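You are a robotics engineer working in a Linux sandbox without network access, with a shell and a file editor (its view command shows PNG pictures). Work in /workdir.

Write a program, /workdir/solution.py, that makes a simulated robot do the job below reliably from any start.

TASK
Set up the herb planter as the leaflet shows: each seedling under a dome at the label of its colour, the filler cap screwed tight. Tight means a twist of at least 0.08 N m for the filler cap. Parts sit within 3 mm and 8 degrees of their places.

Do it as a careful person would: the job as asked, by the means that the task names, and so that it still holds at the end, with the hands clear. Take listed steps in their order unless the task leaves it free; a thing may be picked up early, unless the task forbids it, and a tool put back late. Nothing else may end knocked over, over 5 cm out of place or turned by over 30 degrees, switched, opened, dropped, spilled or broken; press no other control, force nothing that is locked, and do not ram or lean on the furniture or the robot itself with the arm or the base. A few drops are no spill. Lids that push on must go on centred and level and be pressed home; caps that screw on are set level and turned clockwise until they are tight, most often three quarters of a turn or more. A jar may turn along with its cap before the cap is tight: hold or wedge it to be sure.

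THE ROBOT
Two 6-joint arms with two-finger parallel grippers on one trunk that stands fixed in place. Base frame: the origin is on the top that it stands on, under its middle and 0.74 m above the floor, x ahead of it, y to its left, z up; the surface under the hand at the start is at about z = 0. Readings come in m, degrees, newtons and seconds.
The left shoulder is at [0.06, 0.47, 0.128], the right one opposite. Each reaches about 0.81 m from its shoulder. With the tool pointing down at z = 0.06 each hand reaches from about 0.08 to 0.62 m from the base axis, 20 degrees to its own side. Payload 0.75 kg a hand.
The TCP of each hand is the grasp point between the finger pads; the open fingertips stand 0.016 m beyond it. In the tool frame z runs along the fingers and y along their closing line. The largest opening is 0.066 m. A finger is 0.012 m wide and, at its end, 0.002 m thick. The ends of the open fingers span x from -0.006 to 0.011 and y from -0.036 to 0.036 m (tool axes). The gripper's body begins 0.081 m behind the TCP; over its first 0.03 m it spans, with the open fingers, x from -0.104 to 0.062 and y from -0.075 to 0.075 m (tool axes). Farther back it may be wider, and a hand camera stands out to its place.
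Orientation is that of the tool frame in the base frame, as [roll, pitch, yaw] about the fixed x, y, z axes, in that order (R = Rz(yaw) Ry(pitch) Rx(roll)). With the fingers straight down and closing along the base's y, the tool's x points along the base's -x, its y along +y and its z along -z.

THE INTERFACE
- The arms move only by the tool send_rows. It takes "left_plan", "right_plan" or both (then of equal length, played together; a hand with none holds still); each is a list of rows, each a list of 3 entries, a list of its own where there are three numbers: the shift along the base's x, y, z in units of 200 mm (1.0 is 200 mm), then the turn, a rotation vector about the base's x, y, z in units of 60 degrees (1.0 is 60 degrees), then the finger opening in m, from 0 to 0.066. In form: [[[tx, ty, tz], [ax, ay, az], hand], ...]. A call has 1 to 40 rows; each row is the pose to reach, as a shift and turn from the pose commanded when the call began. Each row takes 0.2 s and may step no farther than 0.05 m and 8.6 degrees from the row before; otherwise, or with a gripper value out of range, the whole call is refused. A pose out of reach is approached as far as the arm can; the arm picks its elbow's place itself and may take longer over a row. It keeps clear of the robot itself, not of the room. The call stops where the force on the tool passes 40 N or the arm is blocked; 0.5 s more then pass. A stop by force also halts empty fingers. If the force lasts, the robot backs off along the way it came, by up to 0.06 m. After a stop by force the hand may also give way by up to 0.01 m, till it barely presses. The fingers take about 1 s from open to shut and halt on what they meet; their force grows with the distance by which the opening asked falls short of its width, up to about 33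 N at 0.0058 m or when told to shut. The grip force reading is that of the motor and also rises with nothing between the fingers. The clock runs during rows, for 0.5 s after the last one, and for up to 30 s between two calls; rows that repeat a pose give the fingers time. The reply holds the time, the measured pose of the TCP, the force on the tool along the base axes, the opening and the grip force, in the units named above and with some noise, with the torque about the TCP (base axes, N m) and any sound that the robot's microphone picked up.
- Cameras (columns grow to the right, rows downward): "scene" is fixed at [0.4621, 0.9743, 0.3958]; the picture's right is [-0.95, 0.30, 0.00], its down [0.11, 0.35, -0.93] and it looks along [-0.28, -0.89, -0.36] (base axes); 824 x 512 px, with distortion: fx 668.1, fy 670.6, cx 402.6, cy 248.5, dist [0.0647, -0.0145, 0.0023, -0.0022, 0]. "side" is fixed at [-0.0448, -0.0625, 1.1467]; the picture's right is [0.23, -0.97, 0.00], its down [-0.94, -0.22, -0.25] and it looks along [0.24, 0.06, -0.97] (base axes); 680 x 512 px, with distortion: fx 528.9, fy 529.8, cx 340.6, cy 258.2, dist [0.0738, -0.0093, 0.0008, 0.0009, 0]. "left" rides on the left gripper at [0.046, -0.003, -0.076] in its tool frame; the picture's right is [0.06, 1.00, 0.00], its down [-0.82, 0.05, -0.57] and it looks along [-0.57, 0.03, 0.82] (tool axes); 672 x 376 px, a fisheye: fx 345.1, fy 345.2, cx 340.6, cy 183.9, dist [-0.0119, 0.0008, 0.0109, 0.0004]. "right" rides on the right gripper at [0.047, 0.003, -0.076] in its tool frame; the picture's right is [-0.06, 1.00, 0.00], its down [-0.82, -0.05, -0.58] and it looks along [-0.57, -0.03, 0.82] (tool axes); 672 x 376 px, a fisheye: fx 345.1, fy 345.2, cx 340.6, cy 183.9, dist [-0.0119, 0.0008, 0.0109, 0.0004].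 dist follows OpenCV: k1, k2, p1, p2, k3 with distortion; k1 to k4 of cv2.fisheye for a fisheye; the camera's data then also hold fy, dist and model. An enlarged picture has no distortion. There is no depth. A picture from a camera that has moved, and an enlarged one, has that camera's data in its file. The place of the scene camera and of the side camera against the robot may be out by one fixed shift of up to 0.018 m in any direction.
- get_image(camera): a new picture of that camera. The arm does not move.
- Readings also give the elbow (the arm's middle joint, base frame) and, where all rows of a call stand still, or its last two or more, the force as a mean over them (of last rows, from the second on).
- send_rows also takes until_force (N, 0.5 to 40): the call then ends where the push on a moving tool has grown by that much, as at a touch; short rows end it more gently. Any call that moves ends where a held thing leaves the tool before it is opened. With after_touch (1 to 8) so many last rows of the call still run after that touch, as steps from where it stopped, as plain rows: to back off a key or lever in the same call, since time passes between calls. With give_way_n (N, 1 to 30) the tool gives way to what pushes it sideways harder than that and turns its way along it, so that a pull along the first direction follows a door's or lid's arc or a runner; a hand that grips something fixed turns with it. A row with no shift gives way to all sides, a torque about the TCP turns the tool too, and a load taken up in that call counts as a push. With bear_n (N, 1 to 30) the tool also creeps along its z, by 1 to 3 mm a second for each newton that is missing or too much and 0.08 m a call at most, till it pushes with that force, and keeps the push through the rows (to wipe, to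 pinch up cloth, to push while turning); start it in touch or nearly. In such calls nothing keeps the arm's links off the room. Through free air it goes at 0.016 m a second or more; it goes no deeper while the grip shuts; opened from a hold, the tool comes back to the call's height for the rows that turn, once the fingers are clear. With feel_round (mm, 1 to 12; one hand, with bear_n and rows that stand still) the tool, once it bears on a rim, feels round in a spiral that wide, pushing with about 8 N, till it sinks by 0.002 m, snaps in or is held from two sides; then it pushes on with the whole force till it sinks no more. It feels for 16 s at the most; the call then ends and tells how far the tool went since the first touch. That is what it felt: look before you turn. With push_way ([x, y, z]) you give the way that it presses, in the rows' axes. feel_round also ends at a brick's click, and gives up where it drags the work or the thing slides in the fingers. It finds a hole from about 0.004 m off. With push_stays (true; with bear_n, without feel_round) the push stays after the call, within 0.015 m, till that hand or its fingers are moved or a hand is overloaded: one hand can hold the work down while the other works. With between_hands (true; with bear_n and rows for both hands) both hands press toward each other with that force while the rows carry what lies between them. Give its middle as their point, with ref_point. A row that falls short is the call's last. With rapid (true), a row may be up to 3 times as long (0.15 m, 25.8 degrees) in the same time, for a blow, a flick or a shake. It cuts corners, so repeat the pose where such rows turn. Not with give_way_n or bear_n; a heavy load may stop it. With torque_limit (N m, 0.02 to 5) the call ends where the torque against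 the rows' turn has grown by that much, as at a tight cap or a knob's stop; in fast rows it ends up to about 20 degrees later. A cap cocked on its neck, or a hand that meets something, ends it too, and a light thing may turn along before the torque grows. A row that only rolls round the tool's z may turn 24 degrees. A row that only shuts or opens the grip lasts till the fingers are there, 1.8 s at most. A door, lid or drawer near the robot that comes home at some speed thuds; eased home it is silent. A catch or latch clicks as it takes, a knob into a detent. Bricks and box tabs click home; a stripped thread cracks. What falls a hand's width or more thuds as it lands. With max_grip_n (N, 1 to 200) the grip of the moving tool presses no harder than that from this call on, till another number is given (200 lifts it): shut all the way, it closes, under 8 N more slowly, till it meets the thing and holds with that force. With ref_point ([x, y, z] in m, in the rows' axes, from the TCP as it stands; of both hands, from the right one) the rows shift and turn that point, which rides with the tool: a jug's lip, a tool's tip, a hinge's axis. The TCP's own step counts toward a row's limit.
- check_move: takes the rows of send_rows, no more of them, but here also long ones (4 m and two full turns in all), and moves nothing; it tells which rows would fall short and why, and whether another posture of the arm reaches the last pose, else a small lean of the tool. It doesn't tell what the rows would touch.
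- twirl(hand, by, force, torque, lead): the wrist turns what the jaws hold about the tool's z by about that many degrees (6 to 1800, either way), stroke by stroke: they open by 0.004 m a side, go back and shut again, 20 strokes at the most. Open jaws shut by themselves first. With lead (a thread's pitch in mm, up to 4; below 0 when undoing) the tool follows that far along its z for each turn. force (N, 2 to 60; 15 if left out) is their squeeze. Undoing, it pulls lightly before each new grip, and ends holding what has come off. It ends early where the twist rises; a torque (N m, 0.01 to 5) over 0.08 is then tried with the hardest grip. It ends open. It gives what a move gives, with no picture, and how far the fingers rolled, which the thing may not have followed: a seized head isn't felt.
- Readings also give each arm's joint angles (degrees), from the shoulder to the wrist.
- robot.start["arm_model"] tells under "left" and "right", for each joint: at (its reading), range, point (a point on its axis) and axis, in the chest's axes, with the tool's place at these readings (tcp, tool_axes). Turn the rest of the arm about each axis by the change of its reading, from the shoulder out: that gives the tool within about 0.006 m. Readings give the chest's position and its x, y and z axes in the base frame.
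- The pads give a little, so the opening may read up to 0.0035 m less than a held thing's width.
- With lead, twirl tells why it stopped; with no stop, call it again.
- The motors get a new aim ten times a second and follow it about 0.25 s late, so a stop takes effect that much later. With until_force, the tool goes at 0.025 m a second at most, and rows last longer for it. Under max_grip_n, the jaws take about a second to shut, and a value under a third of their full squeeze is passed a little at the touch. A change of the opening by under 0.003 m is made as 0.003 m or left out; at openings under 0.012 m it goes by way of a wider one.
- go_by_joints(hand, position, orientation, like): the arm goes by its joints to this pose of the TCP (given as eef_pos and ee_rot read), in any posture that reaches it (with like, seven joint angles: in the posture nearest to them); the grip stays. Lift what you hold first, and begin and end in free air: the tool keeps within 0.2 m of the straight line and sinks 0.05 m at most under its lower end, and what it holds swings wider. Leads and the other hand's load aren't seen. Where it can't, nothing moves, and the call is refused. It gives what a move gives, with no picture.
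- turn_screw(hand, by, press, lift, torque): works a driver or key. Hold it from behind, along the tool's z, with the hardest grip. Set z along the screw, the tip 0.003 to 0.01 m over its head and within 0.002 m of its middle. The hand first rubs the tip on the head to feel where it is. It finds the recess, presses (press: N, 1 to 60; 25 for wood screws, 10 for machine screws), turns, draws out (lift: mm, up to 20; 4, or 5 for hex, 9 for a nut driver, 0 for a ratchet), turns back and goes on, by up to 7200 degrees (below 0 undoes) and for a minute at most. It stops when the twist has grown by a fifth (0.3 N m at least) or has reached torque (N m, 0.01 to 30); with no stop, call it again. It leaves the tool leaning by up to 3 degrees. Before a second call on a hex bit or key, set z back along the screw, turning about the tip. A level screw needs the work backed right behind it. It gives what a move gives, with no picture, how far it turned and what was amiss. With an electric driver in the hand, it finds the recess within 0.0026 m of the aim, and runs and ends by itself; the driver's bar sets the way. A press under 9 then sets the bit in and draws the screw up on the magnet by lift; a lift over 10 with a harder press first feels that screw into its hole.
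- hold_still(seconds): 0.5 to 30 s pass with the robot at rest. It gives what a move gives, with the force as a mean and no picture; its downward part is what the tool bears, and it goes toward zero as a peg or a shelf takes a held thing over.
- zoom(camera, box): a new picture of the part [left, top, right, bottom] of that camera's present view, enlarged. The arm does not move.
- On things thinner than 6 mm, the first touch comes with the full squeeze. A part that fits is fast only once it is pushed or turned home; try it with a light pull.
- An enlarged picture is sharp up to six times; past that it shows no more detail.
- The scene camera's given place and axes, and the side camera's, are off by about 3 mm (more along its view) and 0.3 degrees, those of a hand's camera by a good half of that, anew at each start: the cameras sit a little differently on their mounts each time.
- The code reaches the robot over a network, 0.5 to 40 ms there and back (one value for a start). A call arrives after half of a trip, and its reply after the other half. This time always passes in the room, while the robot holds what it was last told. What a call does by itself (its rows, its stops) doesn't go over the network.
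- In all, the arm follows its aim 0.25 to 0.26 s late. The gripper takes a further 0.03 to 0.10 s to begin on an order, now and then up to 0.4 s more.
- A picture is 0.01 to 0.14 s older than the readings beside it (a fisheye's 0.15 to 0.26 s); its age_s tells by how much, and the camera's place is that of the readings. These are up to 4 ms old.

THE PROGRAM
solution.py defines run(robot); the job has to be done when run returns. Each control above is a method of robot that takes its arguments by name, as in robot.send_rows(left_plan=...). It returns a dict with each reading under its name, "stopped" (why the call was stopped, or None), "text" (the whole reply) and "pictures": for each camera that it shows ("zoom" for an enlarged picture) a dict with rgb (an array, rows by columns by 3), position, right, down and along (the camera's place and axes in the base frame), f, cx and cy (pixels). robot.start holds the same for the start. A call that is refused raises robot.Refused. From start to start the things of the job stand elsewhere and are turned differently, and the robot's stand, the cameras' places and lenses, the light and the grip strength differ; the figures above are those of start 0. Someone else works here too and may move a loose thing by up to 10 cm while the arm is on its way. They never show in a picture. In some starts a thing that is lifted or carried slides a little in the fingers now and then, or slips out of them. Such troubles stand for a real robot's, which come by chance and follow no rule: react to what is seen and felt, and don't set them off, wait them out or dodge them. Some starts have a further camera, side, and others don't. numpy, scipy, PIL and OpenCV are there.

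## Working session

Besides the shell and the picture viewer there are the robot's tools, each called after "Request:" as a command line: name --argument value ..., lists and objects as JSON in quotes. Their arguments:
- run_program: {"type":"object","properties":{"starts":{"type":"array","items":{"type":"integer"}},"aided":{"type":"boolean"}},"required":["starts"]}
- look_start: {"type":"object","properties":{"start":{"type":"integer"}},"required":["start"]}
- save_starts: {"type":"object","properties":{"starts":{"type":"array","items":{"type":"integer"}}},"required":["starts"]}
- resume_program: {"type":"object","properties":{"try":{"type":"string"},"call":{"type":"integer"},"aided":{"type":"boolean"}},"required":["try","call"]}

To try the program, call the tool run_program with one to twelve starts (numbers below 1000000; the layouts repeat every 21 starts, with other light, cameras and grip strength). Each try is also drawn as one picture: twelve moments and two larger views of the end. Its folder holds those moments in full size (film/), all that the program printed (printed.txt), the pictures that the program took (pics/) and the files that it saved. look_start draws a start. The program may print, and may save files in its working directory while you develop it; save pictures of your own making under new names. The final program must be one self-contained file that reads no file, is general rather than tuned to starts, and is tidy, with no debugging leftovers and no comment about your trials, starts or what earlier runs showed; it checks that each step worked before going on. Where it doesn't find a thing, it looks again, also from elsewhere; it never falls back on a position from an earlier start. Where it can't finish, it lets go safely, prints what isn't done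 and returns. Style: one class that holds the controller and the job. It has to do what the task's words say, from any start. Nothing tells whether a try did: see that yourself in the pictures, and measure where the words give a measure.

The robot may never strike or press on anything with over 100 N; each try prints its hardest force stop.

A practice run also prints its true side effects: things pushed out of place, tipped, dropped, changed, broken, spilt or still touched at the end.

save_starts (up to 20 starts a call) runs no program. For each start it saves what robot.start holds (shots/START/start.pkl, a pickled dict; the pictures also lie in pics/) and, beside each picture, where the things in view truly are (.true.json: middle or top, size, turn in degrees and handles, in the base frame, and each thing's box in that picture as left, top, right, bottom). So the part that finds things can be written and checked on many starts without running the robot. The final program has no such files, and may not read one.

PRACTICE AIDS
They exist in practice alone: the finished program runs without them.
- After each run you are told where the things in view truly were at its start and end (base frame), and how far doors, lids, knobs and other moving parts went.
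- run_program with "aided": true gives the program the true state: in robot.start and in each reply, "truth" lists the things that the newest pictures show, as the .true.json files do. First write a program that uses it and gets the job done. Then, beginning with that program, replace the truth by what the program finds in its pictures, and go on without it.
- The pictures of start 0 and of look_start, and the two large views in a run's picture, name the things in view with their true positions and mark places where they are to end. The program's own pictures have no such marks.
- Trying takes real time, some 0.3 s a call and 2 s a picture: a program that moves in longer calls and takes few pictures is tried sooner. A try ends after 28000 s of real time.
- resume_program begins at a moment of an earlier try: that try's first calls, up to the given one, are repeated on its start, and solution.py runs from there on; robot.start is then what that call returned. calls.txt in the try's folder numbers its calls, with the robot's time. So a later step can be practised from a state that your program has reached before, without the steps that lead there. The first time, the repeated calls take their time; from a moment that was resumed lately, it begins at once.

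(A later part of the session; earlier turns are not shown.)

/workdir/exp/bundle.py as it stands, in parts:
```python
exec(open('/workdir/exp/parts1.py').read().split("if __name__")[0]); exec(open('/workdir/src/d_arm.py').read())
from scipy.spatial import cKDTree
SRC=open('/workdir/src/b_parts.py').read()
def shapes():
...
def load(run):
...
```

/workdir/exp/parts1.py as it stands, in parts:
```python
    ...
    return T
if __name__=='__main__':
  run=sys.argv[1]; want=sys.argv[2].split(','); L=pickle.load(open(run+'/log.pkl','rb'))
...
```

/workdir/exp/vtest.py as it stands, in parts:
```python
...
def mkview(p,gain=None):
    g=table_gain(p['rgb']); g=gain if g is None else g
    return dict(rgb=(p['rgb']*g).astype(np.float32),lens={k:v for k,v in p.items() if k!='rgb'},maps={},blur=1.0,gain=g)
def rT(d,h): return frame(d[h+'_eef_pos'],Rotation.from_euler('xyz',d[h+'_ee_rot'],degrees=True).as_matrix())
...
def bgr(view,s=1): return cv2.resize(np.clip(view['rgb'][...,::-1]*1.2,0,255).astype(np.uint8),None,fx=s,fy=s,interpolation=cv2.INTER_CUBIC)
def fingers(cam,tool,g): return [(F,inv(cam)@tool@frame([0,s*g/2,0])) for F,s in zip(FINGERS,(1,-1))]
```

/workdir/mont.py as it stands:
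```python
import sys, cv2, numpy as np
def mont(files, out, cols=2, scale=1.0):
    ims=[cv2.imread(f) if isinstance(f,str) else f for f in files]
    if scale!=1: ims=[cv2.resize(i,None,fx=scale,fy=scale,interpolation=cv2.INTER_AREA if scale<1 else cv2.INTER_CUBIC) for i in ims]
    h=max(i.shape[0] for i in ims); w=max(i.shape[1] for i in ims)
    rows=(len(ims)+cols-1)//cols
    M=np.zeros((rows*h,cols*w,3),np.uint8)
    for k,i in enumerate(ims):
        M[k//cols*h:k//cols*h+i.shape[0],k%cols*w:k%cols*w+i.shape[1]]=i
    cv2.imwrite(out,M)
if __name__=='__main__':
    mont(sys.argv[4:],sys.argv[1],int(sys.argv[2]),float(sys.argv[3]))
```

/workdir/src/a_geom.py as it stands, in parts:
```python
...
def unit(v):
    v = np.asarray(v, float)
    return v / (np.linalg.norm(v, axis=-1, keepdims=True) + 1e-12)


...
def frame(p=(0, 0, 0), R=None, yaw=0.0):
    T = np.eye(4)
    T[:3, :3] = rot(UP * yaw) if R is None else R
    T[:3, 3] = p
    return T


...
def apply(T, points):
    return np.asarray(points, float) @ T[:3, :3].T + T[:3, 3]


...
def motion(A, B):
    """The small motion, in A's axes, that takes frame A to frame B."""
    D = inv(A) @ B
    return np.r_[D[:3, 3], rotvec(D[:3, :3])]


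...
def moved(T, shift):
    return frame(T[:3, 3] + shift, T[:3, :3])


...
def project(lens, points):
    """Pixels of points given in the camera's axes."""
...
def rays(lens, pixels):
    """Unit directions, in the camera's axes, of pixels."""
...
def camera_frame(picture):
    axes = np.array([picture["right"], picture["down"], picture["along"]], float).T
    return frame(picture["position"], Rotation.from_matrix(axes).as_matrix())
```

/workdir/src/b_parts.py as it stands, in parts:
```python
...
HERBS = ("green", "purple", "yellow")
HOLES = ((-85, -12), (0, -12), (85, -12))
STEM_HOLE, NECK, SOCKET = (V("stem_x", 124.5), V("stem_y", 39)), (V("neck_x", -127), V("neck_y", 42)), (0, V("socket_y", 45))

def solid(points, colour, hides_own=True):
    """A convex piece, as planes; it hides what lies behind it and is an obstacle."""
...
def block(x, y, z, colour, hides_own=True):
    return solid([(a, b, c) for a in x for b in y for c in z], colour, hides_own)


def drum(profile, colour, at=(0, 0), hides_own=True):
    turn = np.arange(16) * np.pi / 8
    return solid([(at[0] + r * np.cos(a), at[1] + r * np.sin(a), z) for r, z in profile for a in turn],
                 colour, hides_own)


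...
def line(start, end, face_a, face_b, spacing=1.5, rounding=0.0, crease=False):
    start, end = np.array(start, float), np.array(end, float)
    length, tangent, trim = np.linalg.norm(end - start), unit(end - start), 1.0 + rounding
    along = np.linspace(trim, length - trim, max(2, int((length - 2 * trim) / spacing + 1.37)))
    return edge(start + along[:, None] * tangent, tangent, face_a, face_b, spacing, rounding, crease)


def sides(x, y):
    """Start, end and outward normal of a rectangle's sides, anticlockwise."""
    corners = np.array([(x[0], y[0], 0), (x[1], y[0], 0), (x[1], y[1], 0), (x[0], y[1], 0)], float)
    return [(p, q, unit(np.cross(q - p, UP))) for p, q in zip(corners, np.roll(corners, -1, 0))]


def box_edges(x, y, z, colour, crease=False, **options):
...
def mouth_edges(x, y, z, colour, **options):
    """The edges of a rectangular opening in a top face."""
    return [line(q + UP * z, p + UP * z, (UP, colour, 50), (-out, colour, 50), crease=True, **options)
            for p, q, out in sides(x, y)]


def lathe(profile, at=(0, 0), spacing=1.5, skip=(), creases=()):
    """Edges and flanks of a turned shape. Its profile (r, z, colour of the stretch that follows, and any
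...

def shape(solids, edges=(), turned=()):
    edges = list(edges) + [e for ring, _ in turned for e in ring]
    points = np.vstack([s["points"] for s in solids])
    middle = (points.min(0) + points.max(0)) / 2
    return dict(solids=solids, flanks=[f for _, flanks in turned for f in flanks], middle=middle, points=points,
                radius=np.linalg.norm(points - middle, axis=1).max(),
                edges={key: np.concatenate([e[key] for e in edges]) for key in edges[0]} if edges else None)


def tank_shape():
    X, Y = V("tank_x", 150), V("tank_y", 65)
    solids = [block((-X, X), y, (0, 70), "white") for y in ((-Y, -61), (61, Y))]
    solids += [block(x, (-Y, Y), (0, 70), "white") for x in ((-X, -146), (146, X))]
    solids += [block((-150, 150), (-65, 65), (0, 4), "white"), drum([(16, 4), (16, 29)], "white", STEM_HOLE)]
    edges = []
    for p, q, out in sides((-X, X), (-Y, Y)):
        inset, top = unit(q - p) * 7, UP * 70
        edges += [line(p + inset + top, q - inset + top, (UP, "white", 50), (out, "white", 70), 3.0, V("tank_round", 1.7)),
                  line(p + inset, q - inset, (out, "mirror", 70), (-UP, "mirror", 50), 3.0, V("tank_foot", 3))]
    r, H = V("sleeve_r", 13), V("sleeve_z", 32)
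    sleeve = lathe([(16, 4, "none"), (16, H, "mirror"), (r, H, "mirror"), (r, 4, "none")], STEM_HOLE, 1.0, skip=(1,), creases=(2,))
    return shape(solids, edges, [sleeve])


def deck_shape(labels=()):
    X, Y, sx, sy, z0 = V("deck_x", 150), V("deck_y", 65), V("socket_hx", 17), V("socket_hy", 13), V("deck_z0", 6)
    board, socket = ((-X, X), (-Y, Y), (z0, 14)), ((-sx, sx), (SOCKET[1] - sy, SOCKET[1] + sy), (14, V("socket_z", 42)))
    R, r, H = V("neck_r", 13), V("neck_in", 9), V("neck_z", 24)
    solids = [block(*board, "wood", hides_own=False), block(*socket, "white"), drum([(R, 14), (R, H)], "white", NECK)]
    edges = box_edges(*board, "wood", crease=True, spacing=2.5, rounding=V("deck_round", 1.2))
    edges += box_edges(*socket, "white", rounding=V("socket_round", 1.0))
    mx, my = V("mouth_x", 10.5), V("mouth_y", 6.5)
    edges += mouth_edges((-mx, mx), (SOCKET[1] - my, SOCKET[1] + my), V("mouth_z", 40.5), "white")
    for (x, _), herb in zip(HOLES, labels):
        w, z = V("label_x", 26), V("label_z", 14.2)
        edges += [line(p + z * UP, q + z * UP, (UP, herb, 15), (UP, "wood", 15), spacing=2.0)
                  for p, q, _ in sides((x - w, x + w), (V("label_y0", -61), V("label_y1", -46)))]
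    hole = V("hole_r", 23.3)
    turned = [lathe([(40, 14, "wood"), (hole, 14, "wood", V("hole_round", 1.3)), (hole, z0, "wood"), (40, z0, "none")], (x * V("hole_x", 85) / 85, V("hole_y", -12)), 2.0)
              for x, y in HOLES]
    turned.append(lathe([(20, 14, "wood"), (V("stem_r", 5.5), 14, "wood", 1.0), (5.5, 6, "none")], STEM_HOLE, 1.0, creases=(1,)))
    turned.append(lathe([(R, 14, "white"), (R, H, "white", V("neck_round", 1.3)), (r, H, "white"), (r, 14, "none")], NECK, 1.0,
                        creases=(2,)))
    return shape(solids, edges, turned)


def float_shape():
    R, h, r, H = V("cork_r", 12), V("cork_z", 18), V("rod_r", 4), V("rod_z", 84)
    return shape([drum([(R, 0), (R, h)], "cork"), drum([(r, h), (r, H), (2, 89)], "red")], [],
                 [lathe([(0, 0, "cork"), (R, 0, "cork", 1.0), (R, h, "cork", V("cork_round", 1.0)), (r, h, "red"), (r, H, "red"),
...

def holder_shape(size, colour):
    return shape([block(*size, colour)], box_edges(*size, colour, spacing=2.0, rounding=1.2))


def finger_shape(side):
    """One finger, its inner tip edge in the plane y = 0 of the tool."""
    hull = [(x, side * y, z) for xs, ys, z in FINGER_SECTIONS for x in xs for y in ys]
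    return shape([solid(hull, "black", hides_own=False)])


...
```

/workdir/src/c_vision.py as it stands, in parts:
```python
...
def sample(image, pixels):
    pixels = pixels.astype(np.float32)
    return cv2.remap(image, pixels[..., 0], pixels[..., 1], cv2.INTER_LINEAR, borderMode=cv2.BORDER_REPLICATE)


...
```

View /workdir/tmp/a.png

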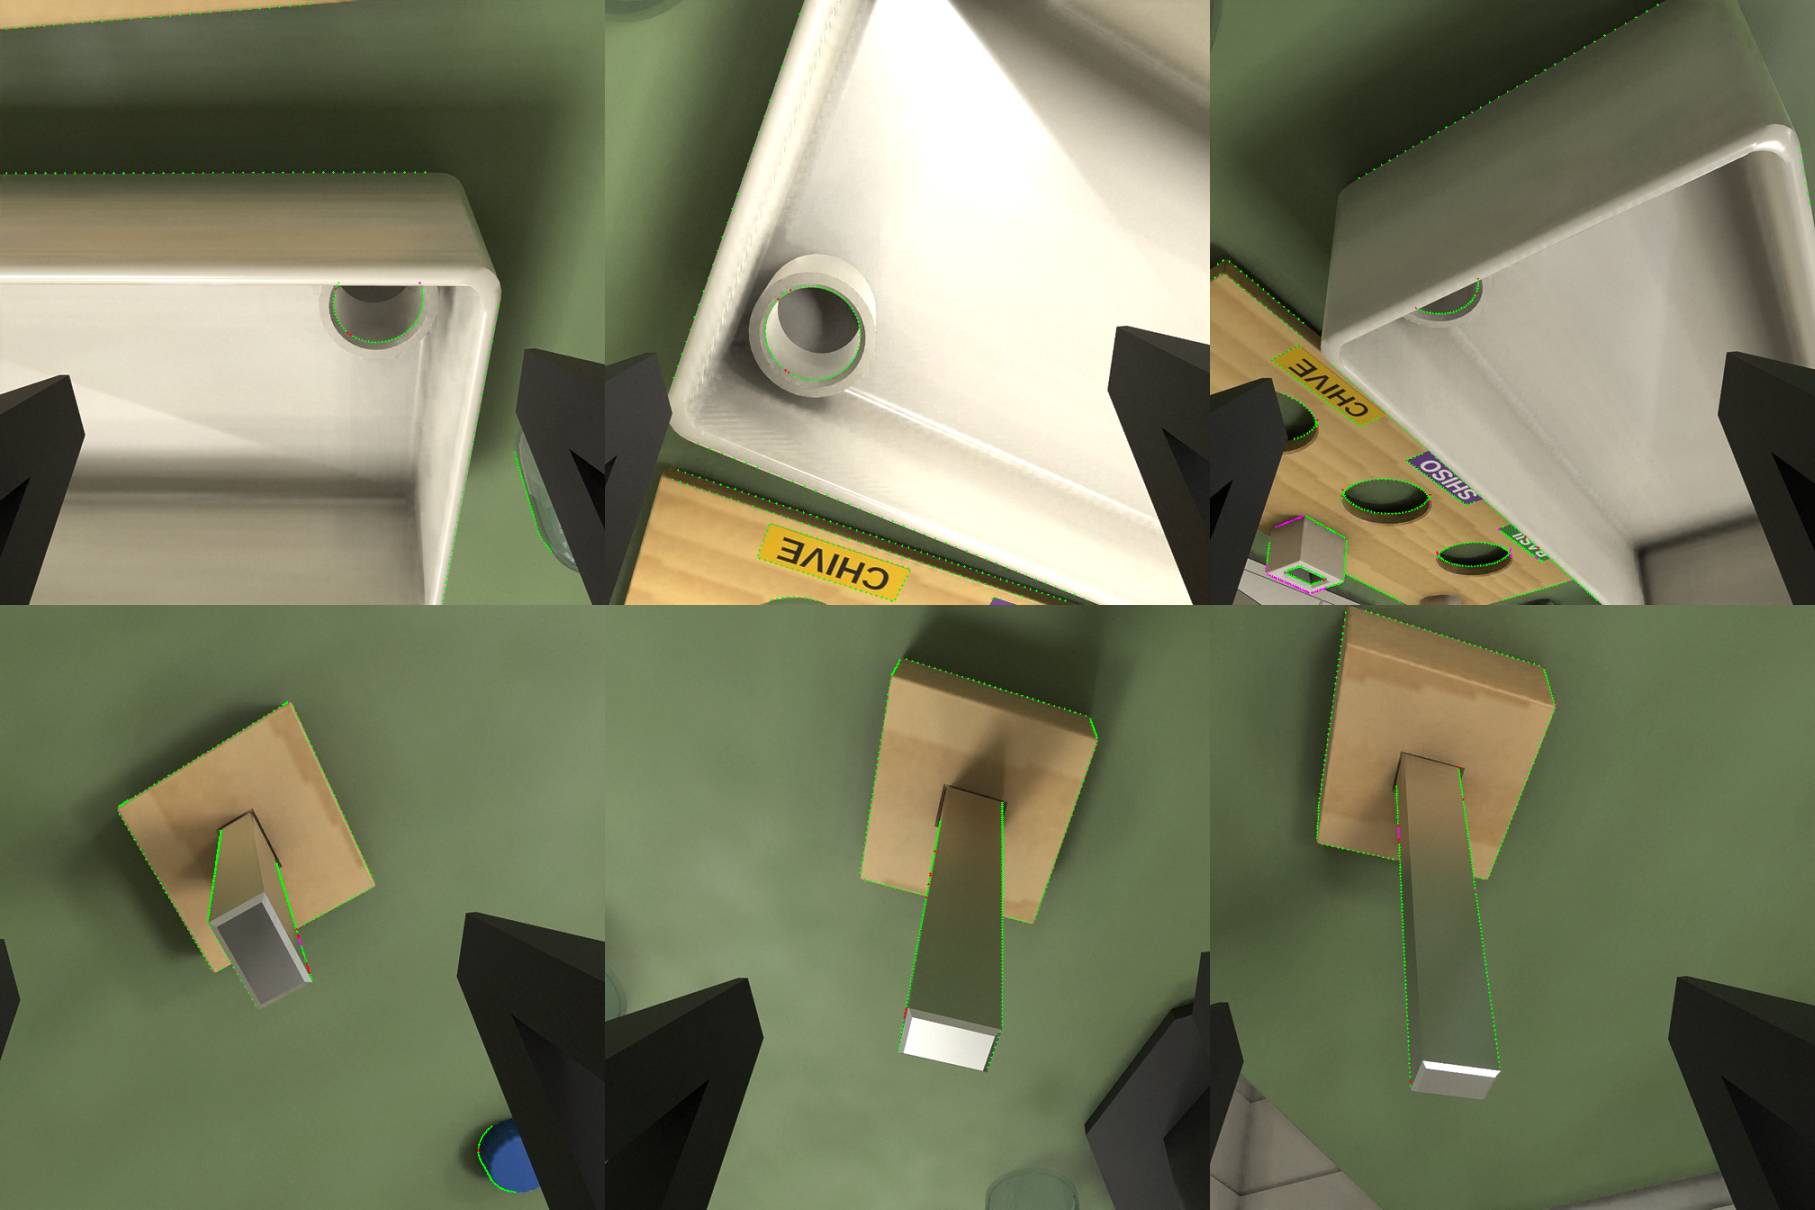

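```bash
cd /workdir && cp src/b_parts.py exp/b_parts_V.py && python3 - <<'E'
s=open('/workdir/src/b_parts.py').read()
a=s.index('STEM_HOLE, NECK, SOCKET'); b=s.index('\n',a)
s=s[:a]+'STEM_HOLE, NECK, SOCKET = (124, 39), (-126, 41), (0, 44)'+s[b:]
a=s.index('def tank_shape'); b=s.index('def holder_shape')
s=s[:a]+'''def tank_shape():
    solids = [block((-150, 150), y, (0, 70), "white") for y in ((-65, -61), (61, 65))]
    solids += [block(x, (-65, 65), (0, 70), "white") for x in ((-150, -146), (146, 150))]
    solids += [block((-150, 150), (-65, 65), (0, 4), "white"), drum([(16, 4), (16, 33)], "white", STEM_HOLE)]
    edges = []
    for p, q, out in sides((-150, 150), (-65, 65)):
        p, q = p + unit(q - p) * 7, q - unit(q - p) * 7
        edges += [line(p + 70 * UP, q + 70 * UP, (UP, "white", 50), (out, "white", 70), 3.0, 2.0),
                  line(p, q, (out, "mirror", 70), (-UP, "mirror", 50), 3.0, 4.4)]
    sleeve = [(16, 4, "none"), (16, 34, "mirror"), (12.8, 34, "mirror"), (12.8, 4, "none")]
    return shape(solids, edges, [lathe(sleeve, STEM_HOLE, 1.0, skip=(1,), creases=(2,))])


def deck_shape(labels=()):
    board, socket = ((-150, 150), (-65, 65), (6.4, 14)), ((-17, 17), (31, 57), (14, 42))
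    solids = [block(*board, "wood", hides_own=False), block(*socket, "white"),
              drum([(12.4, 14), (12.4, 24)], "white", NECK)]
    edges = box_edges(*board, "wood", crease=True, spacing=2.5, rounding=0.8) + box_edges(*socket, "white", rounding=0.9)
    edges += mouth_edges((-10.2, 10.2), (37.8, 50.2), 40.5, "white")
    for (x, _), herb in zip(HOLES, labels):
        edges += [line(p + 14.2 * UP, q + 14.2 * UP, (UP, herb, 15), (UP, "wood", 15), spacing=2.0)
                  for p, q, _ in sides((x - 26, x + 26), (-61, -46))]
    turned = [lathe([(40, 14, "wood"), (23.4, 14, "wood", 1.0), (23.4, 6.4, "wood"), (40, 6.4, "none")], at, 2.0)
              for at in HOLES]
    turned.append(lathe([(20, 14, "wood"), (5.5, 14, "wood", 1.0), (5.5, 6, "none")], STEM_HOLE, 1.0, creases=(1,)))
    turned.append(lathe([(12.4, 14, "white"), (12.4, 24.2, "white", 1.2), (8.7, 24.2, "white"), (8.7, 14, "none")],
                        NECK, 1.0, creases=(2,)))
    return shape(solids, edges, turned)


def float_shape():
    profile = [(0, 0, "cork"), (11.8, 0, "cork", 1.0), (11.8, 18, "cork", 0.8), (3.9, 18, "red"), (3.9, 84.5, "red"),
               (2, 89, "red"), (0, 89, "none")]
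    return shape([drum([(12, 0), (12, 18)], "cork"), drum([(4, 18), (4, 84.5), (2, 89)], "red")], [],
                 [lathe(profile, spacing=1.0, skip=(4,))])


def cap_shape():
    profile = [(0, 0, "blue"), (16.6, 0, "blue"), (16.6, 16, "blue", 1.6), (0, 16, "none")]
    return shape([drum([(16.8, 0), (16.8, 16)], "blue")], [], [lathe(profile, spacing=1.0)])


def cup_shape():
    profile = [(0, 0), (17.5, 0), (23, 36), (28.9, 36), (28.9, 39), (25.7, 39), (25.7, 45.5), (23.7, 48), (21, 48), (21, 30)]
    solids = [drum(profile[a:b], "black") for a, b in ((1, 3), (3, 5), (5, 8))]
    return shape(solids, [], [lathe([(r, z, "black") for r, z in profile], skip=(6,), creases=(8,))])


def seedling_shape(herb):
    solids = [drum([(13.4, 0), (19.1, 39.7), (19.1, 53)], "soil"), drum([(4, 53), (15, 64), (15, 73), (6, 79)], "none")]
    profile = [(0, 0, "soil"), (13.4, 0, "soil"), (19.1, 39.7, herb), (19.1, 53, "soil"), (0, 53, "none")]
    return shape(solids, [], [lathe(profile, spacing=1.0)])


def dome_shape():
    glass = [(28.7, 0), (28.7, 40.5), (26.5, 49), (20, 55), (7, 56.5)]
    knob = [(0, 56.5, "white"), (7, 56.5, "white"), (7, 69, "white", 1.7), (0, 69, "none")]
    return shape([drum(glass, "glass", hides_own=False), drum([(7, 56.5), (7, 69)], "white")], [],
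                 [lathe([(r, z, "mirror") for r, z in [(0, 0)] + glass]), lathe(knob, spacing=0.8)])


def post_shape():
    x, y = (-10, 10), (-6, 6)
    return shape([block(x, y, (0, 160), "mirror")], box_edges(x, y, (1.5, 158.5), "mirror"))


def hood_shape():
    boxes = [(((-17, 17), (-13, 13), (0, 30)), 1.1), (((-12, 12), (-40, -13), (0.4, 13.7)), 1.7),
             (((-115, 115), (-72, -40), (0.4, 18)), 3.9)]
    return shape([block(*size, "white") for size, _ in boxes],
                 [e for size, rounding in boxes for e in box_edges(*size, "white", rounding=rounding)])


'''+s[b:]
open('/workdir/src/b_parts.py','w').write(s)
E
python3 mont.py tmp/a.png 4 0.72 $(for s in 0 2 4 7 9 12 15 17; do ls shots/$s/pics/*side.png; done) && python3 - <<'E'
exec(open('/workdir/exp/vtest.py').read())
L=pickle.load(open('/workdir/runs/006_start0/log.pkl','rb')); ims=[]
for d in L:
    if 'left_eef_pos' in d: last=d
    if d['tag']=='finger':
        h=list(d['pictures'])[0]; v=mkview(d['pictures'][h],np.ones(3)); cam=camera_frame(v['lens']); im=np.clip(bgr(v).astype(float)**.7*5,0,255).astype(np.uint8)
        for F,T in fingers(cam,rT(last,h),last[h+'_grip_width']):
            P=F['points'].reshape(-1,4,3)
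            for j in range(4):
                for k in range(3):
                    uv=project(v['lens'],apply(T,np.linspace(P[k,j],P[k+1,j],10))); cv2.polylines(im,[np.round(uv).astype(np.int32)],False,(0,0,255),1)
        ims.append(im)
mont([ims[i] for i in (0,2,3)],'/workdir/tmp/b.png',3,1.0)
E
```

```text
(no output)
```

View /workdir/tmp/a.png

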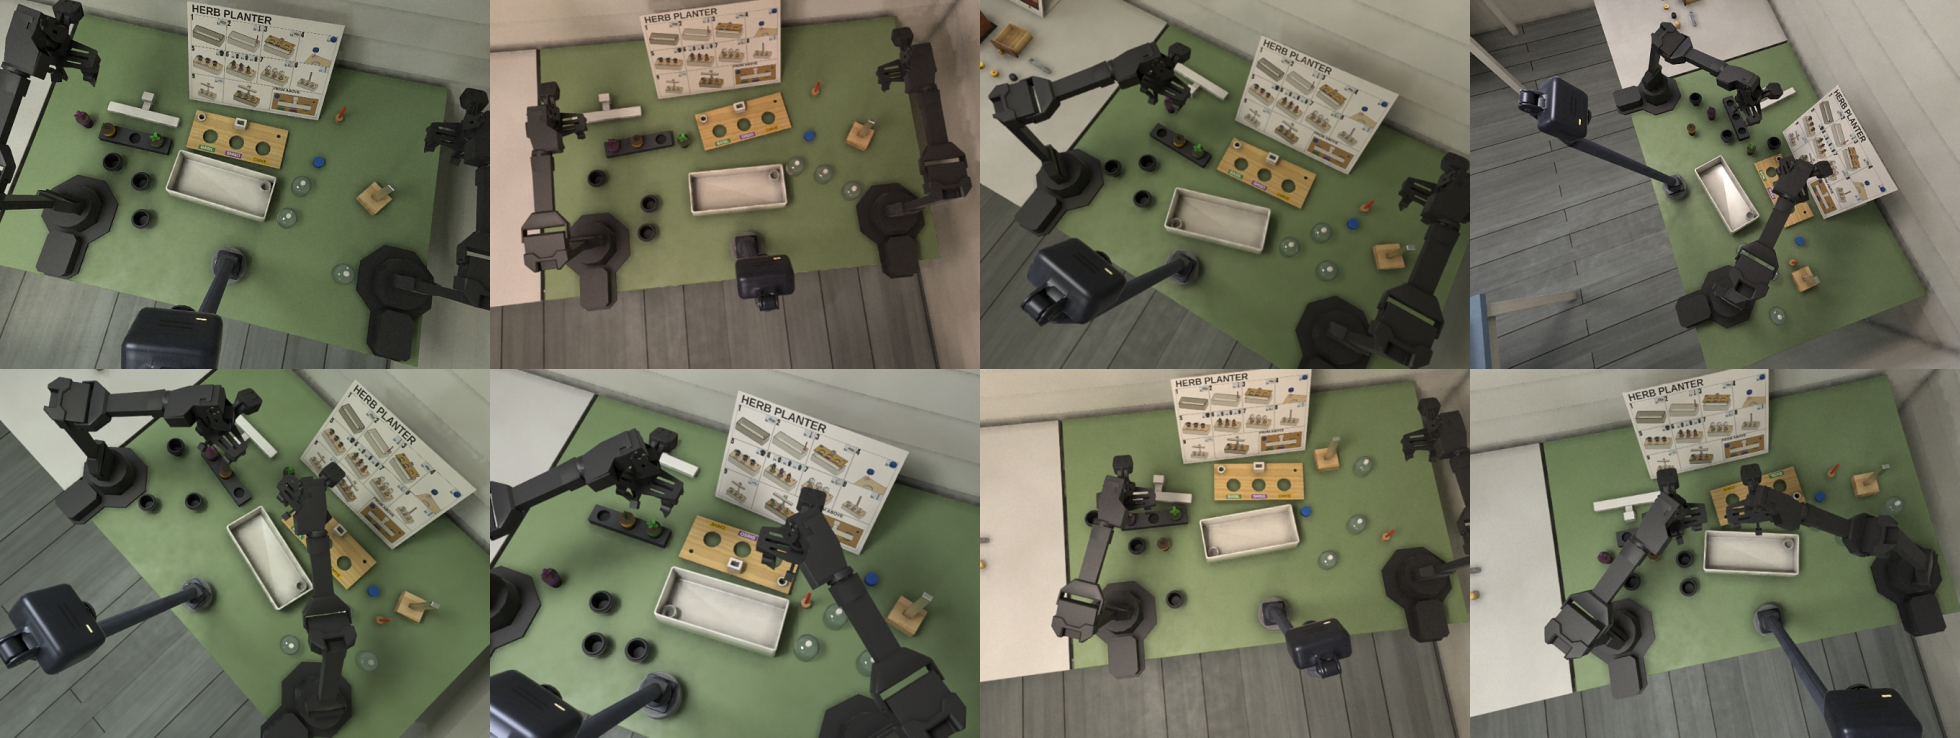

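View /workdir/tmp/b.png

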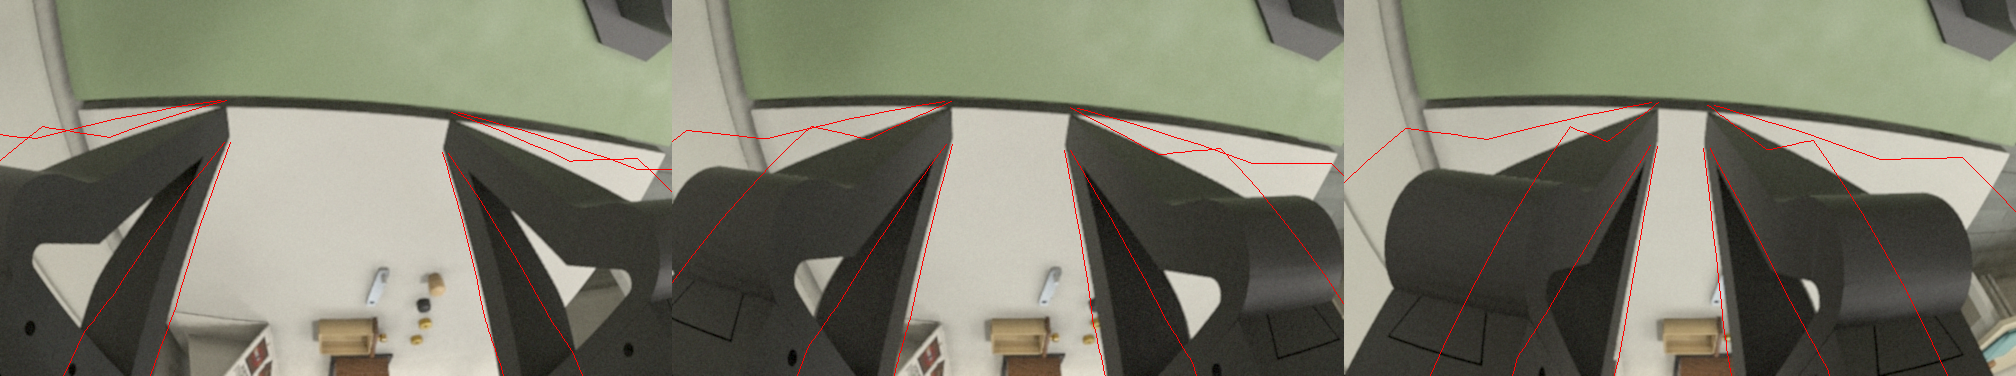

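```bash
cd /workdir && python3 - <<'E'
exec(open('/workdir/exp/parts1.py').read().rsplit("if __name__",1)[0])
import glob
for s in range(20):
    d=pickle.load(open(f'shots/{s}/start.pkl','rb')); p=d['pictures']['side']; C=camera_frame(p)
    tr=json.load(open(glob.glob(f'shots/{s}/pics/*side.true.json')[0])); tr=tr if isinstance(tr,list) else tr['things']
    deck=[t for t in tr if 'deck' in t['name']][0]
    # rectify at z=0.003
    xs=np.arange(.35,.8,.002); ys=np.arange(.45,-.45,-.002); X,Y=np.meshgrid(xs[::-1],ys,indexing='ij'); P=np.stack([X,Y,0*X],-1)
    uv=project(p,apply(inv(C),P)); im=sample(p['rgb'],uv)[...,::-1].copy()
    for x in (.5,.6): cv2.line(im,(0,int((.8-x)/.002)),(449,int((.8-x)/.002)),(0,0,255))
    for y in (-.2,0,.2): cv2.line(im,(int((.45-y)/.002),0),(int((.45-y)/.002),225),(0,0,255))
    cv2.putText(im,f"{s} {deck['centre'][:2]} {deck['yaw']}",(5,220),0,.5,(255,255,0),1); cv2.imwrite(f'tmp/r{s}.png',im)
    if s==0:
        r=rays(p,[(265,157),(449,167),(485,35),(261,3)])@C[:3,:3].T; o=C[:3,3]
        b=[o-o[2]/k[2]*k for k in r[:2]]; u=unit(b[1]-b[0]); t=[o+((bb-o)@u)/(k@u)*k for bb,k in zip(b[::-1],r[2:])]
        print(np.array(b)*100,np.array(t)*100)
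mont([f'tmp/r{s}.png' for s in range(20)],'tmp/a.png',4)
E
```

```text
[[ 43.99  23.23   0.00]
 [ 51.23 -19.20   0.00]] [[ 62.59 -17.26  30.99]
 [ 67.63  27.27  21.11]]
```

View /workdir/tmp/a.png

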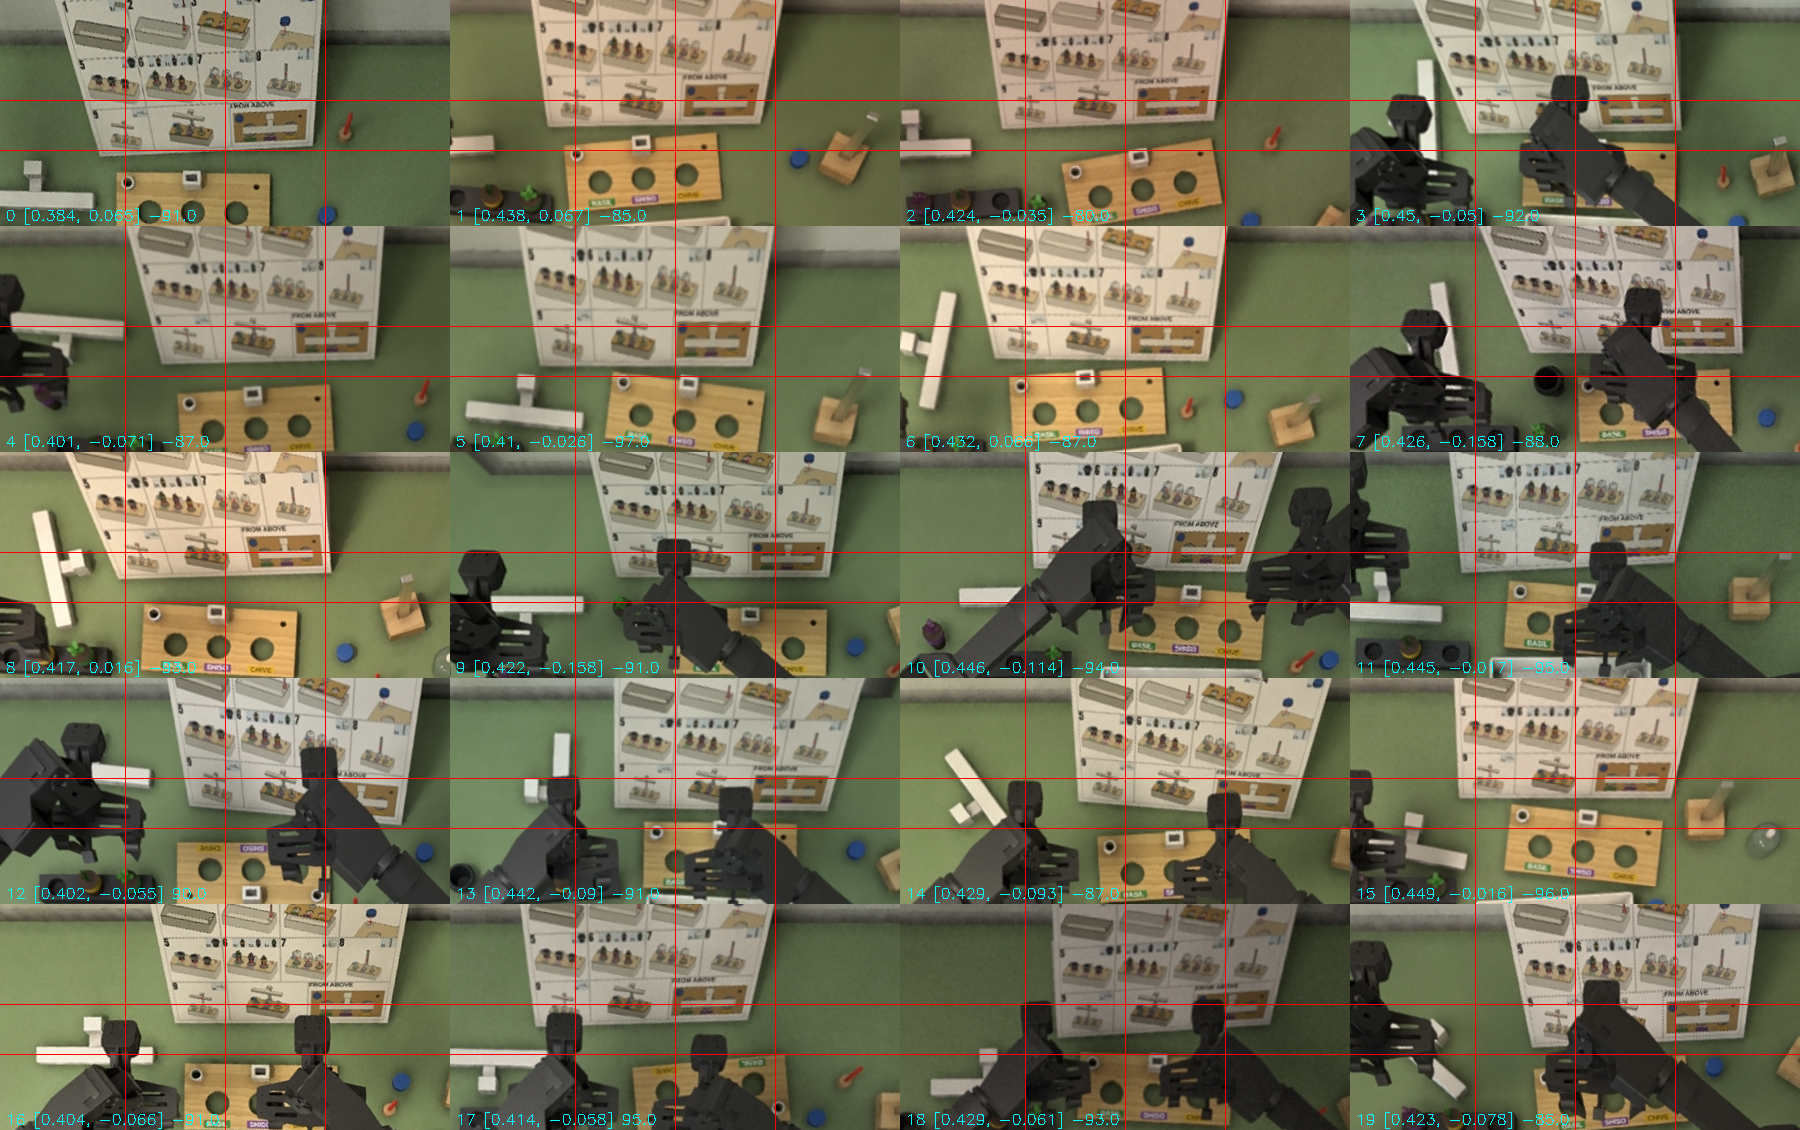

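```bash
cd /workdir && python3 - <<'E'
exec(open('/workdir/exp/parts1.py').read().rsplit("if __name__",1)[0])
for s,pts in {4:[(1233-980,111),(1351-980,175),(1399-980,84),(1262-980,37)],12:[(714-490,499-369),(861-490,554-369),(909-490,450-369),(738-490,391-369)],9:[(299,451-369),(391,548-369),(475,488-369),(354,380-369)]}.items():
    p=pickle.load(open(f'shots/{s}/start.pkl','rb'))['pictures']['side']; C=camera_frame(p); r=rays(p,np.array(pts)/.72)@C[:3,:3].T; o=C[:3,3]
    at=lambda k,z:o+(z-o[2])/k[2]*k
    b=[at(k,0.003) for k in r[:2]]; W=np.linalg.norm(b[0]-b[1]); z=min(np.arange(.1,.4,.001),key=lambda z:abs(np.linalg.norm(at(r[2],z)-at(r[3],z))-W))
    print(s,W,z,(at(r[2],z)+at(r[3],z)-b[0]-b[1])/2*1000)
E
python3 mont.py tmp/a.png 2 1.1 shots/0/pics/*scene.png shots/7/pics/*scene.png
```

```text
4 0.45696998464768573 0.15700000000000006 [ 238.59   13.68  154.00]
12 0.42637417138734685 0.2560000000000001 [162.59  -9.69 253.00]
9 0.4378732162797809 0.2190000000000001 [173.09  -6.88 216.00]
```

View /workdir/tmp/a.png

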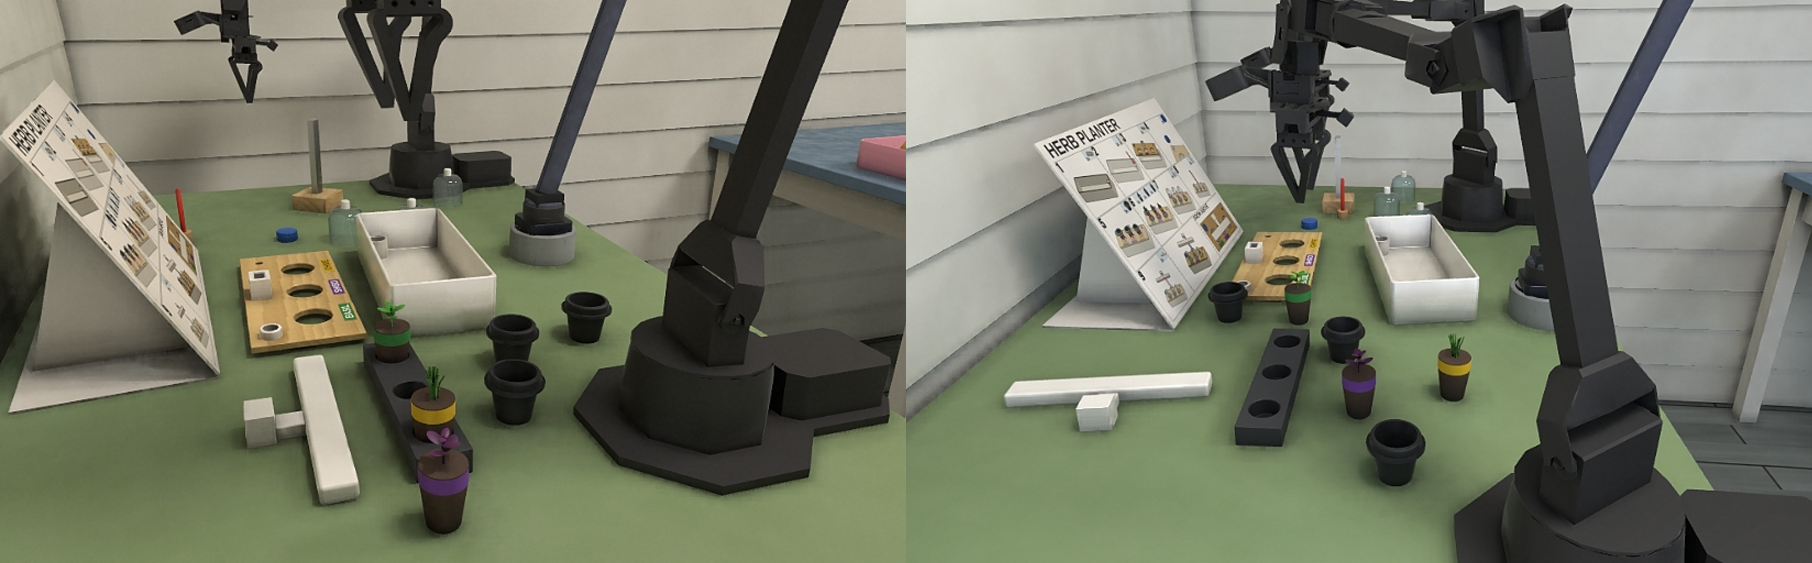

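```bash
cd /workdir && df -h /workdir | tail -1 && du -sh runs && python3 - <<'E'
s=open('/workdir/src/b_parts.py').read()
a=s.index('def shape(solids'); b=s.index('def tank_shape')
s=s[:a]+'''def skin(piece, spacing):
    """Points all over a solid's surface."""
    low, high = piece["points"].min(0), piece["points"].max(0)
    axes = [np.linspace(a, b, int((b - a) / (spacing * MM) + 1.9)) for a, b in zip(low, high)]
    grid = np.stack(np.meshgrid(*axes), -1).reshape(-1, 3)
    heights = grid @ piece["planes"][:, :3].T + piece["planes"][:, 3]
    height, face = heights.max(1), heights.argmax(1)
    points = (grid - piece["planes"][face, :3] * height[:, None])[np.abs(height) < 0.5 * spacing * MM]
    inside = (points @ piece["planes"][:, :3].T + piece["planes"][:, 3]).max(1) < 0.3 * MM
    return np.vstack([piece["points"], points[inside]])


def shape(solids, edges=(), turned=(), spacing=14):
    edges = list(edges) + [e for ring, _ in turned for e in ring]
    points = np.vstack([skin(piece, spacing) for piece in solids])
    points = points[np.unique((points / (0.25 * spacing * MM)).round(), axis=0, return_index=True)[1]]
    low, high = points.min(0), points.max(0)
    return dict(solids=solids, flanks=[f for _, flanks in turned for f in flanks], points=points, low=low, high=high,
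                middle=(low + high) / 2, radius=np.linalg.norm(points - (low + high) / 2, axis=1).max(),
                edges={key: np.concatenate([e[key] for e in edges]) for key in edges[0]} if edges else None)


'''+s[b:]
s=s.replace('''    solids += [block((-150, 150), (-65, 65), (0, 4), "white"), drum([(16, 4), (16, 33)], "white", STEM_HOLE)]''','''    solids.append(block((-150, 150), (-65, 65), (0, 4), "white"))''')
s=s.replace('''    sleeve = [(16, 4, "none"), (16, 34, "mirror"), (12.8, 34, "mirror"), (12.8, 4, "none")]
    return shape(solids, edges, [lathe(sleeve, STEM_HOLE, 1.0, skip=(1,), creases=(2,))])
''','''    return shape(solids, edges, spacing=30)


def sleeve_shape():
    profile = [(16, 4, "none"), (16, 34, "mirror"), (12.8, 34, "mirror"), (12.8, 4, "none")]
    return shape([drum([(16, 4), (16, 34)], "white")], [], [lathe(profile, spacing=1.0, skip=(1,), creases=(2,))])
''')
a=s.index('def finger_shape')
s=s[:a]+'''def leaflet_shape():
    corners = np.array([(-212, 0, 0), (212, 0, 0), (212, 170, 243), (-212, 170, 243)], float)
    front = np.cross(corners[1] - corners[0], corners[3] - corners[0])
    edges = [line(p, q, (front, "white", 50), (-front + np.cross(q - p, front) / 400, "white", 1), 4.0)
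             for p, q in zip(corners[[3, 0, 1]], corners[:3])]
    return shape([solid([*corners, (-212, 170, 0), (212, 170, 0)], "white")], edges, spacing=40)


def finger_shape(side):
    """One finger, its inner tip edge in the plane y = 0 of the tool."""
    sections = (((-4, 10), (0, 2), 16), ((-8, 13.5), (1, 6), 4), ((-12, 17), (2, 11), -9), ((-20, 24), (4, 22), -34),
                ((-22, 32), (5, 33), -50), ((-22, 32), (6, 33), -80))
    hull = [(x, side * y, z) for xs, ys, z in sections for x in xs for y in ys]
    return shape([solid(hull, "black", hides_own=False)], spacing=16)


SHAPES = {"tank": tank_shape(), "sleeve": sleeve_shape(), "deck": deck_shape(), "float": float_shape(),
          "cap": cap_shape(), "cup": cup_shape(), "dome": dome_shape(), "post": post_shape(), "hood": hood_shape(),
          "stand": holder_shape(((-35, 35), (-35, 35), (0, 28)), "wood"),
          "tray": holder_shape(((-110, 110), (-25, 25), (0, 24)), "black"),
          "leaflet": leaflet_shape(), **{herb: seedling_shape(herb) for herb in HERBS}}
FINGERS = [finger_shape(1), finger_shape(-1)]
PALM = shape([block((-24, 32), (-75, 75), (-112, -81), "black"), block((32, 65), (-23, 23), (-150, -66), "black"),
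              block((-104, -24), (-26, 26), (-150, -90), "black"), block((-38, 38), (-38, 38), (-225, -112), "black")],
             spacing=22)
LINK = shape([block((-20, 320), (-40, 40), (-35, 35), "black")], spacing=45)
ARM_BASE = shape([drum([(108, 0), (108, 10)], "black"), drum([(70, 10), (70, 80)], "black"),
                  drum([(50, 80), (50, 190)], "black"), block((-190, -50), (-50, 50), (0, 70), "black")], spacing=40)
MAST = shape([drum([(48, 0), (48, 45)], "black"), drum([(36, 45), (36, 95)], "black"),
              solid([(x + dx, y, z) for x, z in ((0, 90), (-110, 700)) for dx in (-22, 22) for y in (-22, 22)], "black")],
             spacing=40)

'''
open('/workdir/src/b_parts.py','w').write(s)
E
cat > src/d_arm.py <<'E'
# ------------------------------------------------------------------ the arms

HANDS = ("left", "right")
OTHER = dict(zip(HANDS, HANDS[::-1]))
SIDE = dict(left=1, right=-1)
UPPER_ARM, FOREARM, HAND_LENGTH, ELBOW_SET = 0.30594, 0.3, 0.1998, 11.31 * DEG
FLANGE = frame([HAND_LENGTH, 0, 0], [[0, 0, 1], [0, 1, 0], [-1, 0, 0]])
JOINT_LOW = np.array([-150, -95, 27, -100, 14, -169]) * DEG
JOINT_HIGH = np.array([150, 66, 168, 100, 121, 169]) * DEG
WIDE_OPEN = 0.066
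SIGHT = 20 * DEG  # from the fingers' direction to the middle of what the hand's camera sees past them


def joint(axis, angle, ahead=0.0):
    """Frames that stand ahead along x and are turned about one axis."""
    T = np.tile(frame([ahead, 0, 0]), np.shape(angle) + (1, 1))
    i, j = (axis + 1) % 3, (axis + 2) % 3
    T[..., i, i] = T[..., j, j] = np.cos(angle)
    T[..., j, i], T[..., i, j] = np.sin(angle), -np.sin(angle)
    return T


def links(q):
    """The frames after each joint and that of the tool, from the shoulder, for one posture or an array."""
    q = np.moveaxis(q, -1, 0)
    frames = [joint(2, q[0])]
    for turn in (joint(1, q[1] + ELBOW_SET - np.pi / 2), joint(1, q[2] - ELBOW_SET, UPPER_ARM), joint(0, q[3], FOREARM),
                 joint(1, q[4]), joint(0, q[5]), FLANGE):
        frames.append(frames[-1] @ turn)
    return frames


def forward(q):
    """The tool's frame, and its motion (in its own axes) for each joint's turn."""
    *frames, T = links(q)
    axes = np.array([F[:3, k] for F, k in zip(frames, (2, 1, 1, 0, 1, 0))])
    arms = T[:3, 3] - np.array(frames)[:, :3, 3]
    return T, np.hstack([np.cross(axes, arms) @ T[:3, :3], axes @ T[:3, :3]]).T


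def inverse(T):
    """The joint angles, elbow up, for one tool frame or an array; out of reach the elbow is straight."""
    x, y, z = np.moveaxis(T[..., :3, 3] - HAND_LENGTH * T[..., :3, 2], -1, 0)
    waist, r = np.arctan2(y, x), np.hypot(x, y)
    bend = np.arccos(np.clip((r * r + z * z - UPPER_ARM ** 2 - FOREARM ** 2) / (2 * UPPER_ARM * FOREARM), -1, 1))
    upper = np.arctan2(r, z) - np.arctan2(FOREARM * np.sin(bend), UPPER_ARM + FOREARM * np.cos(bend))
    forearm = (joint(2, waist) @ joint(1, upper + bend - np.pi / 2))[..., :3, :3]
    M = np.swapaxes(forearm, -1, -2) @ T[..., :3, :3] @ FLANGE[:3, :3].T
    return np.stack([waist, upper - ELBOW_SET, bend + ELBOW_SET, np.arctan2(M[..., 1, 0], -M[..., 2, 0]),
                     np.arccos(np.clip(M[..., 0, 0], -1, 1)), np.arctan2(M[..., 0, 1], M[..., 0, 2])], -1)


def strain(q):
    """A cost that grows as a joint nears the end of its range, and is infinite past it."""
    room = np.minimum(q - JOINT_LOW, JOINT_HIGH - q) / (np.array([10, 10, 22, 20, 10, 12]) * DEG)
    return np.where(room > 0, np.maximum(1 - room, 0) ** 2, np.inf).sum(-1)


def leverage(q):
    """Each joint's load from the weight of the hand, as a lever in units of 0.3 m."""
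    T, J = forward(q)
    return T[2, :3] @ (J[:3] + np.cross(J[3:].T, [0, 0, -0.13]).T) / 0.3


def raised(q, height, radius):
    """The posture with the hand turned as in q, its wrist at least that high and at most that far out."""
    T = links(q)[-1]
    wrist = T[:3, 3] - HAND_LENGTH * T[:3, 2]
    z, r = max(wrist[2], height), np.hypot(*wrist[:2])
    radius = min(r, radius, np.sqrt(max(0.58 ** 2 - z * z, 0.04)))
    return np.clip(inverse(moved(T, np.r_[wrist[:2] * radius / r, z] - wrist)), JOINT_LOW, JOINT_HIGH)


def finger_frames(opening):
    return [(finger, frame([0, side * opening / 2, 0])) for finger, side in zip(FINGERS, (1, -1))]


def hand_points(opening):
    return np.vstack([PALM["points"]] + [apply(T, finger["points"]) for finger, T in finger_frames(opening)])


def carried(frames, points):
    """Points that ride on each of an array of frames."""
    return np.swapaxes(frames[..., :3, :3] @ points.T + frames[..., :3, 3:], -1, -2)


def clearance(points, obstacles, enough=0.04):
    """For each row of points, the least distance to the obstacles (shape, frame) and the walls, up to enough."""
    flat = points.reshape(-1, 3)
    distance = np.minimum(np.minimum(flat[:, 1] + 0.71, 0.74 - flat[:, 0]), enough)
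    low, high = flat.min(0) - enough, flat.max(0) + enough
    for model, T in obstacles:
        extent = apply(T, model["points"])
        lowest, highest = extent.min(0), extent.max(0)
        if (lowest > high).any() or (highest < low).any():
            continue
        near = np.flatnonzero(flat[:, 2] < highest[2] + enough)
        near = near[((flat[near] > lowest - enough) & (flat[near] < highest + enough)).all(1)]
        local = apply(inv(T), flat[near])
        for piece in model["solids"] if len(near) else ():
            height = (local @ piece["planes"][:, :3].T + piece["planes"][:, 3]).max(1)
            distance[near] = np.minimum(distance[near], height)
    return distance.reshape(points.shape[:-1]).min(-1)


def read_frame(reading, hand):
    return frame(reading[hand + "_eef_pos"],
                 Rotation.from_euler("xyz", reading[hand + "_ee_rot"], degrees=True).as_matrix())


E
python3 - <<'E'
exec(open('/workdir/exp/vtest.py').read()); exec(open('/workdir/src/d_arm.py').read())
print({k:len(v['points']) for k,v in SHAPES.items()},[len(x['points']) for x in (FINGERS[0],PALM,LINK,ARM_BASE,MAST)])
d=pickle.load(open('/workdir/shots/7/start.pkl','rb')); p=d['pictures']['scene']; im=cv2.resize(p['rgb'][...,::-1],None,fx=2,fy=2); C=inv(camera_frame(p))
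pts=[MAST['points']]
for h in HANDS:
    B=frame([.06,.47*SIDE[h],.128]); T=inv(B)@read_frame(d,h); q=inverse(T); print(motion(T,forward(q)[0]),q/DEG)
    F=links(q); pts+=[apply(B@T,hand_points(.066)),apply(B@F[1],LINK['points']),apply(B@F[2],LINK['points']),ARM_BASE['points']+[.06,.47*SIDE[h],0]]
for u in project(p,apply(C,np.vstack(pts))): cv2.circle(im,tuple(int(x) for x in u*2),2,(0,0,255),-1)
cv2.imwrite('/workdir/tmp/a.png',im)
E
```

```text
/dev/vda        252G  2.3G   79G   3% /
553M	runs
{'tank': 358, 'sleeve': 72, 'deck': 573, 'float': 75, 'cap': 48, 'cup': 236, 'dome': 196, 'post': 78, 'hood': 246, 'stand': 92, 'tray': 210, 'leaflet': 252, 'green': 160, 'purple': 160, 'yellow': 160} [80, 322, 74, 253, 192]
[ 0.00  0.00  0.00  0.00 -0.00  0.00] [-52.58  20.50  62.35   0.05  97.86 -52.47]
[ 0.00  0.00  0.00  0.00  0.00 -0.00] [ 41.12   9.55  78.04   0.04  92.91  41.02]
```

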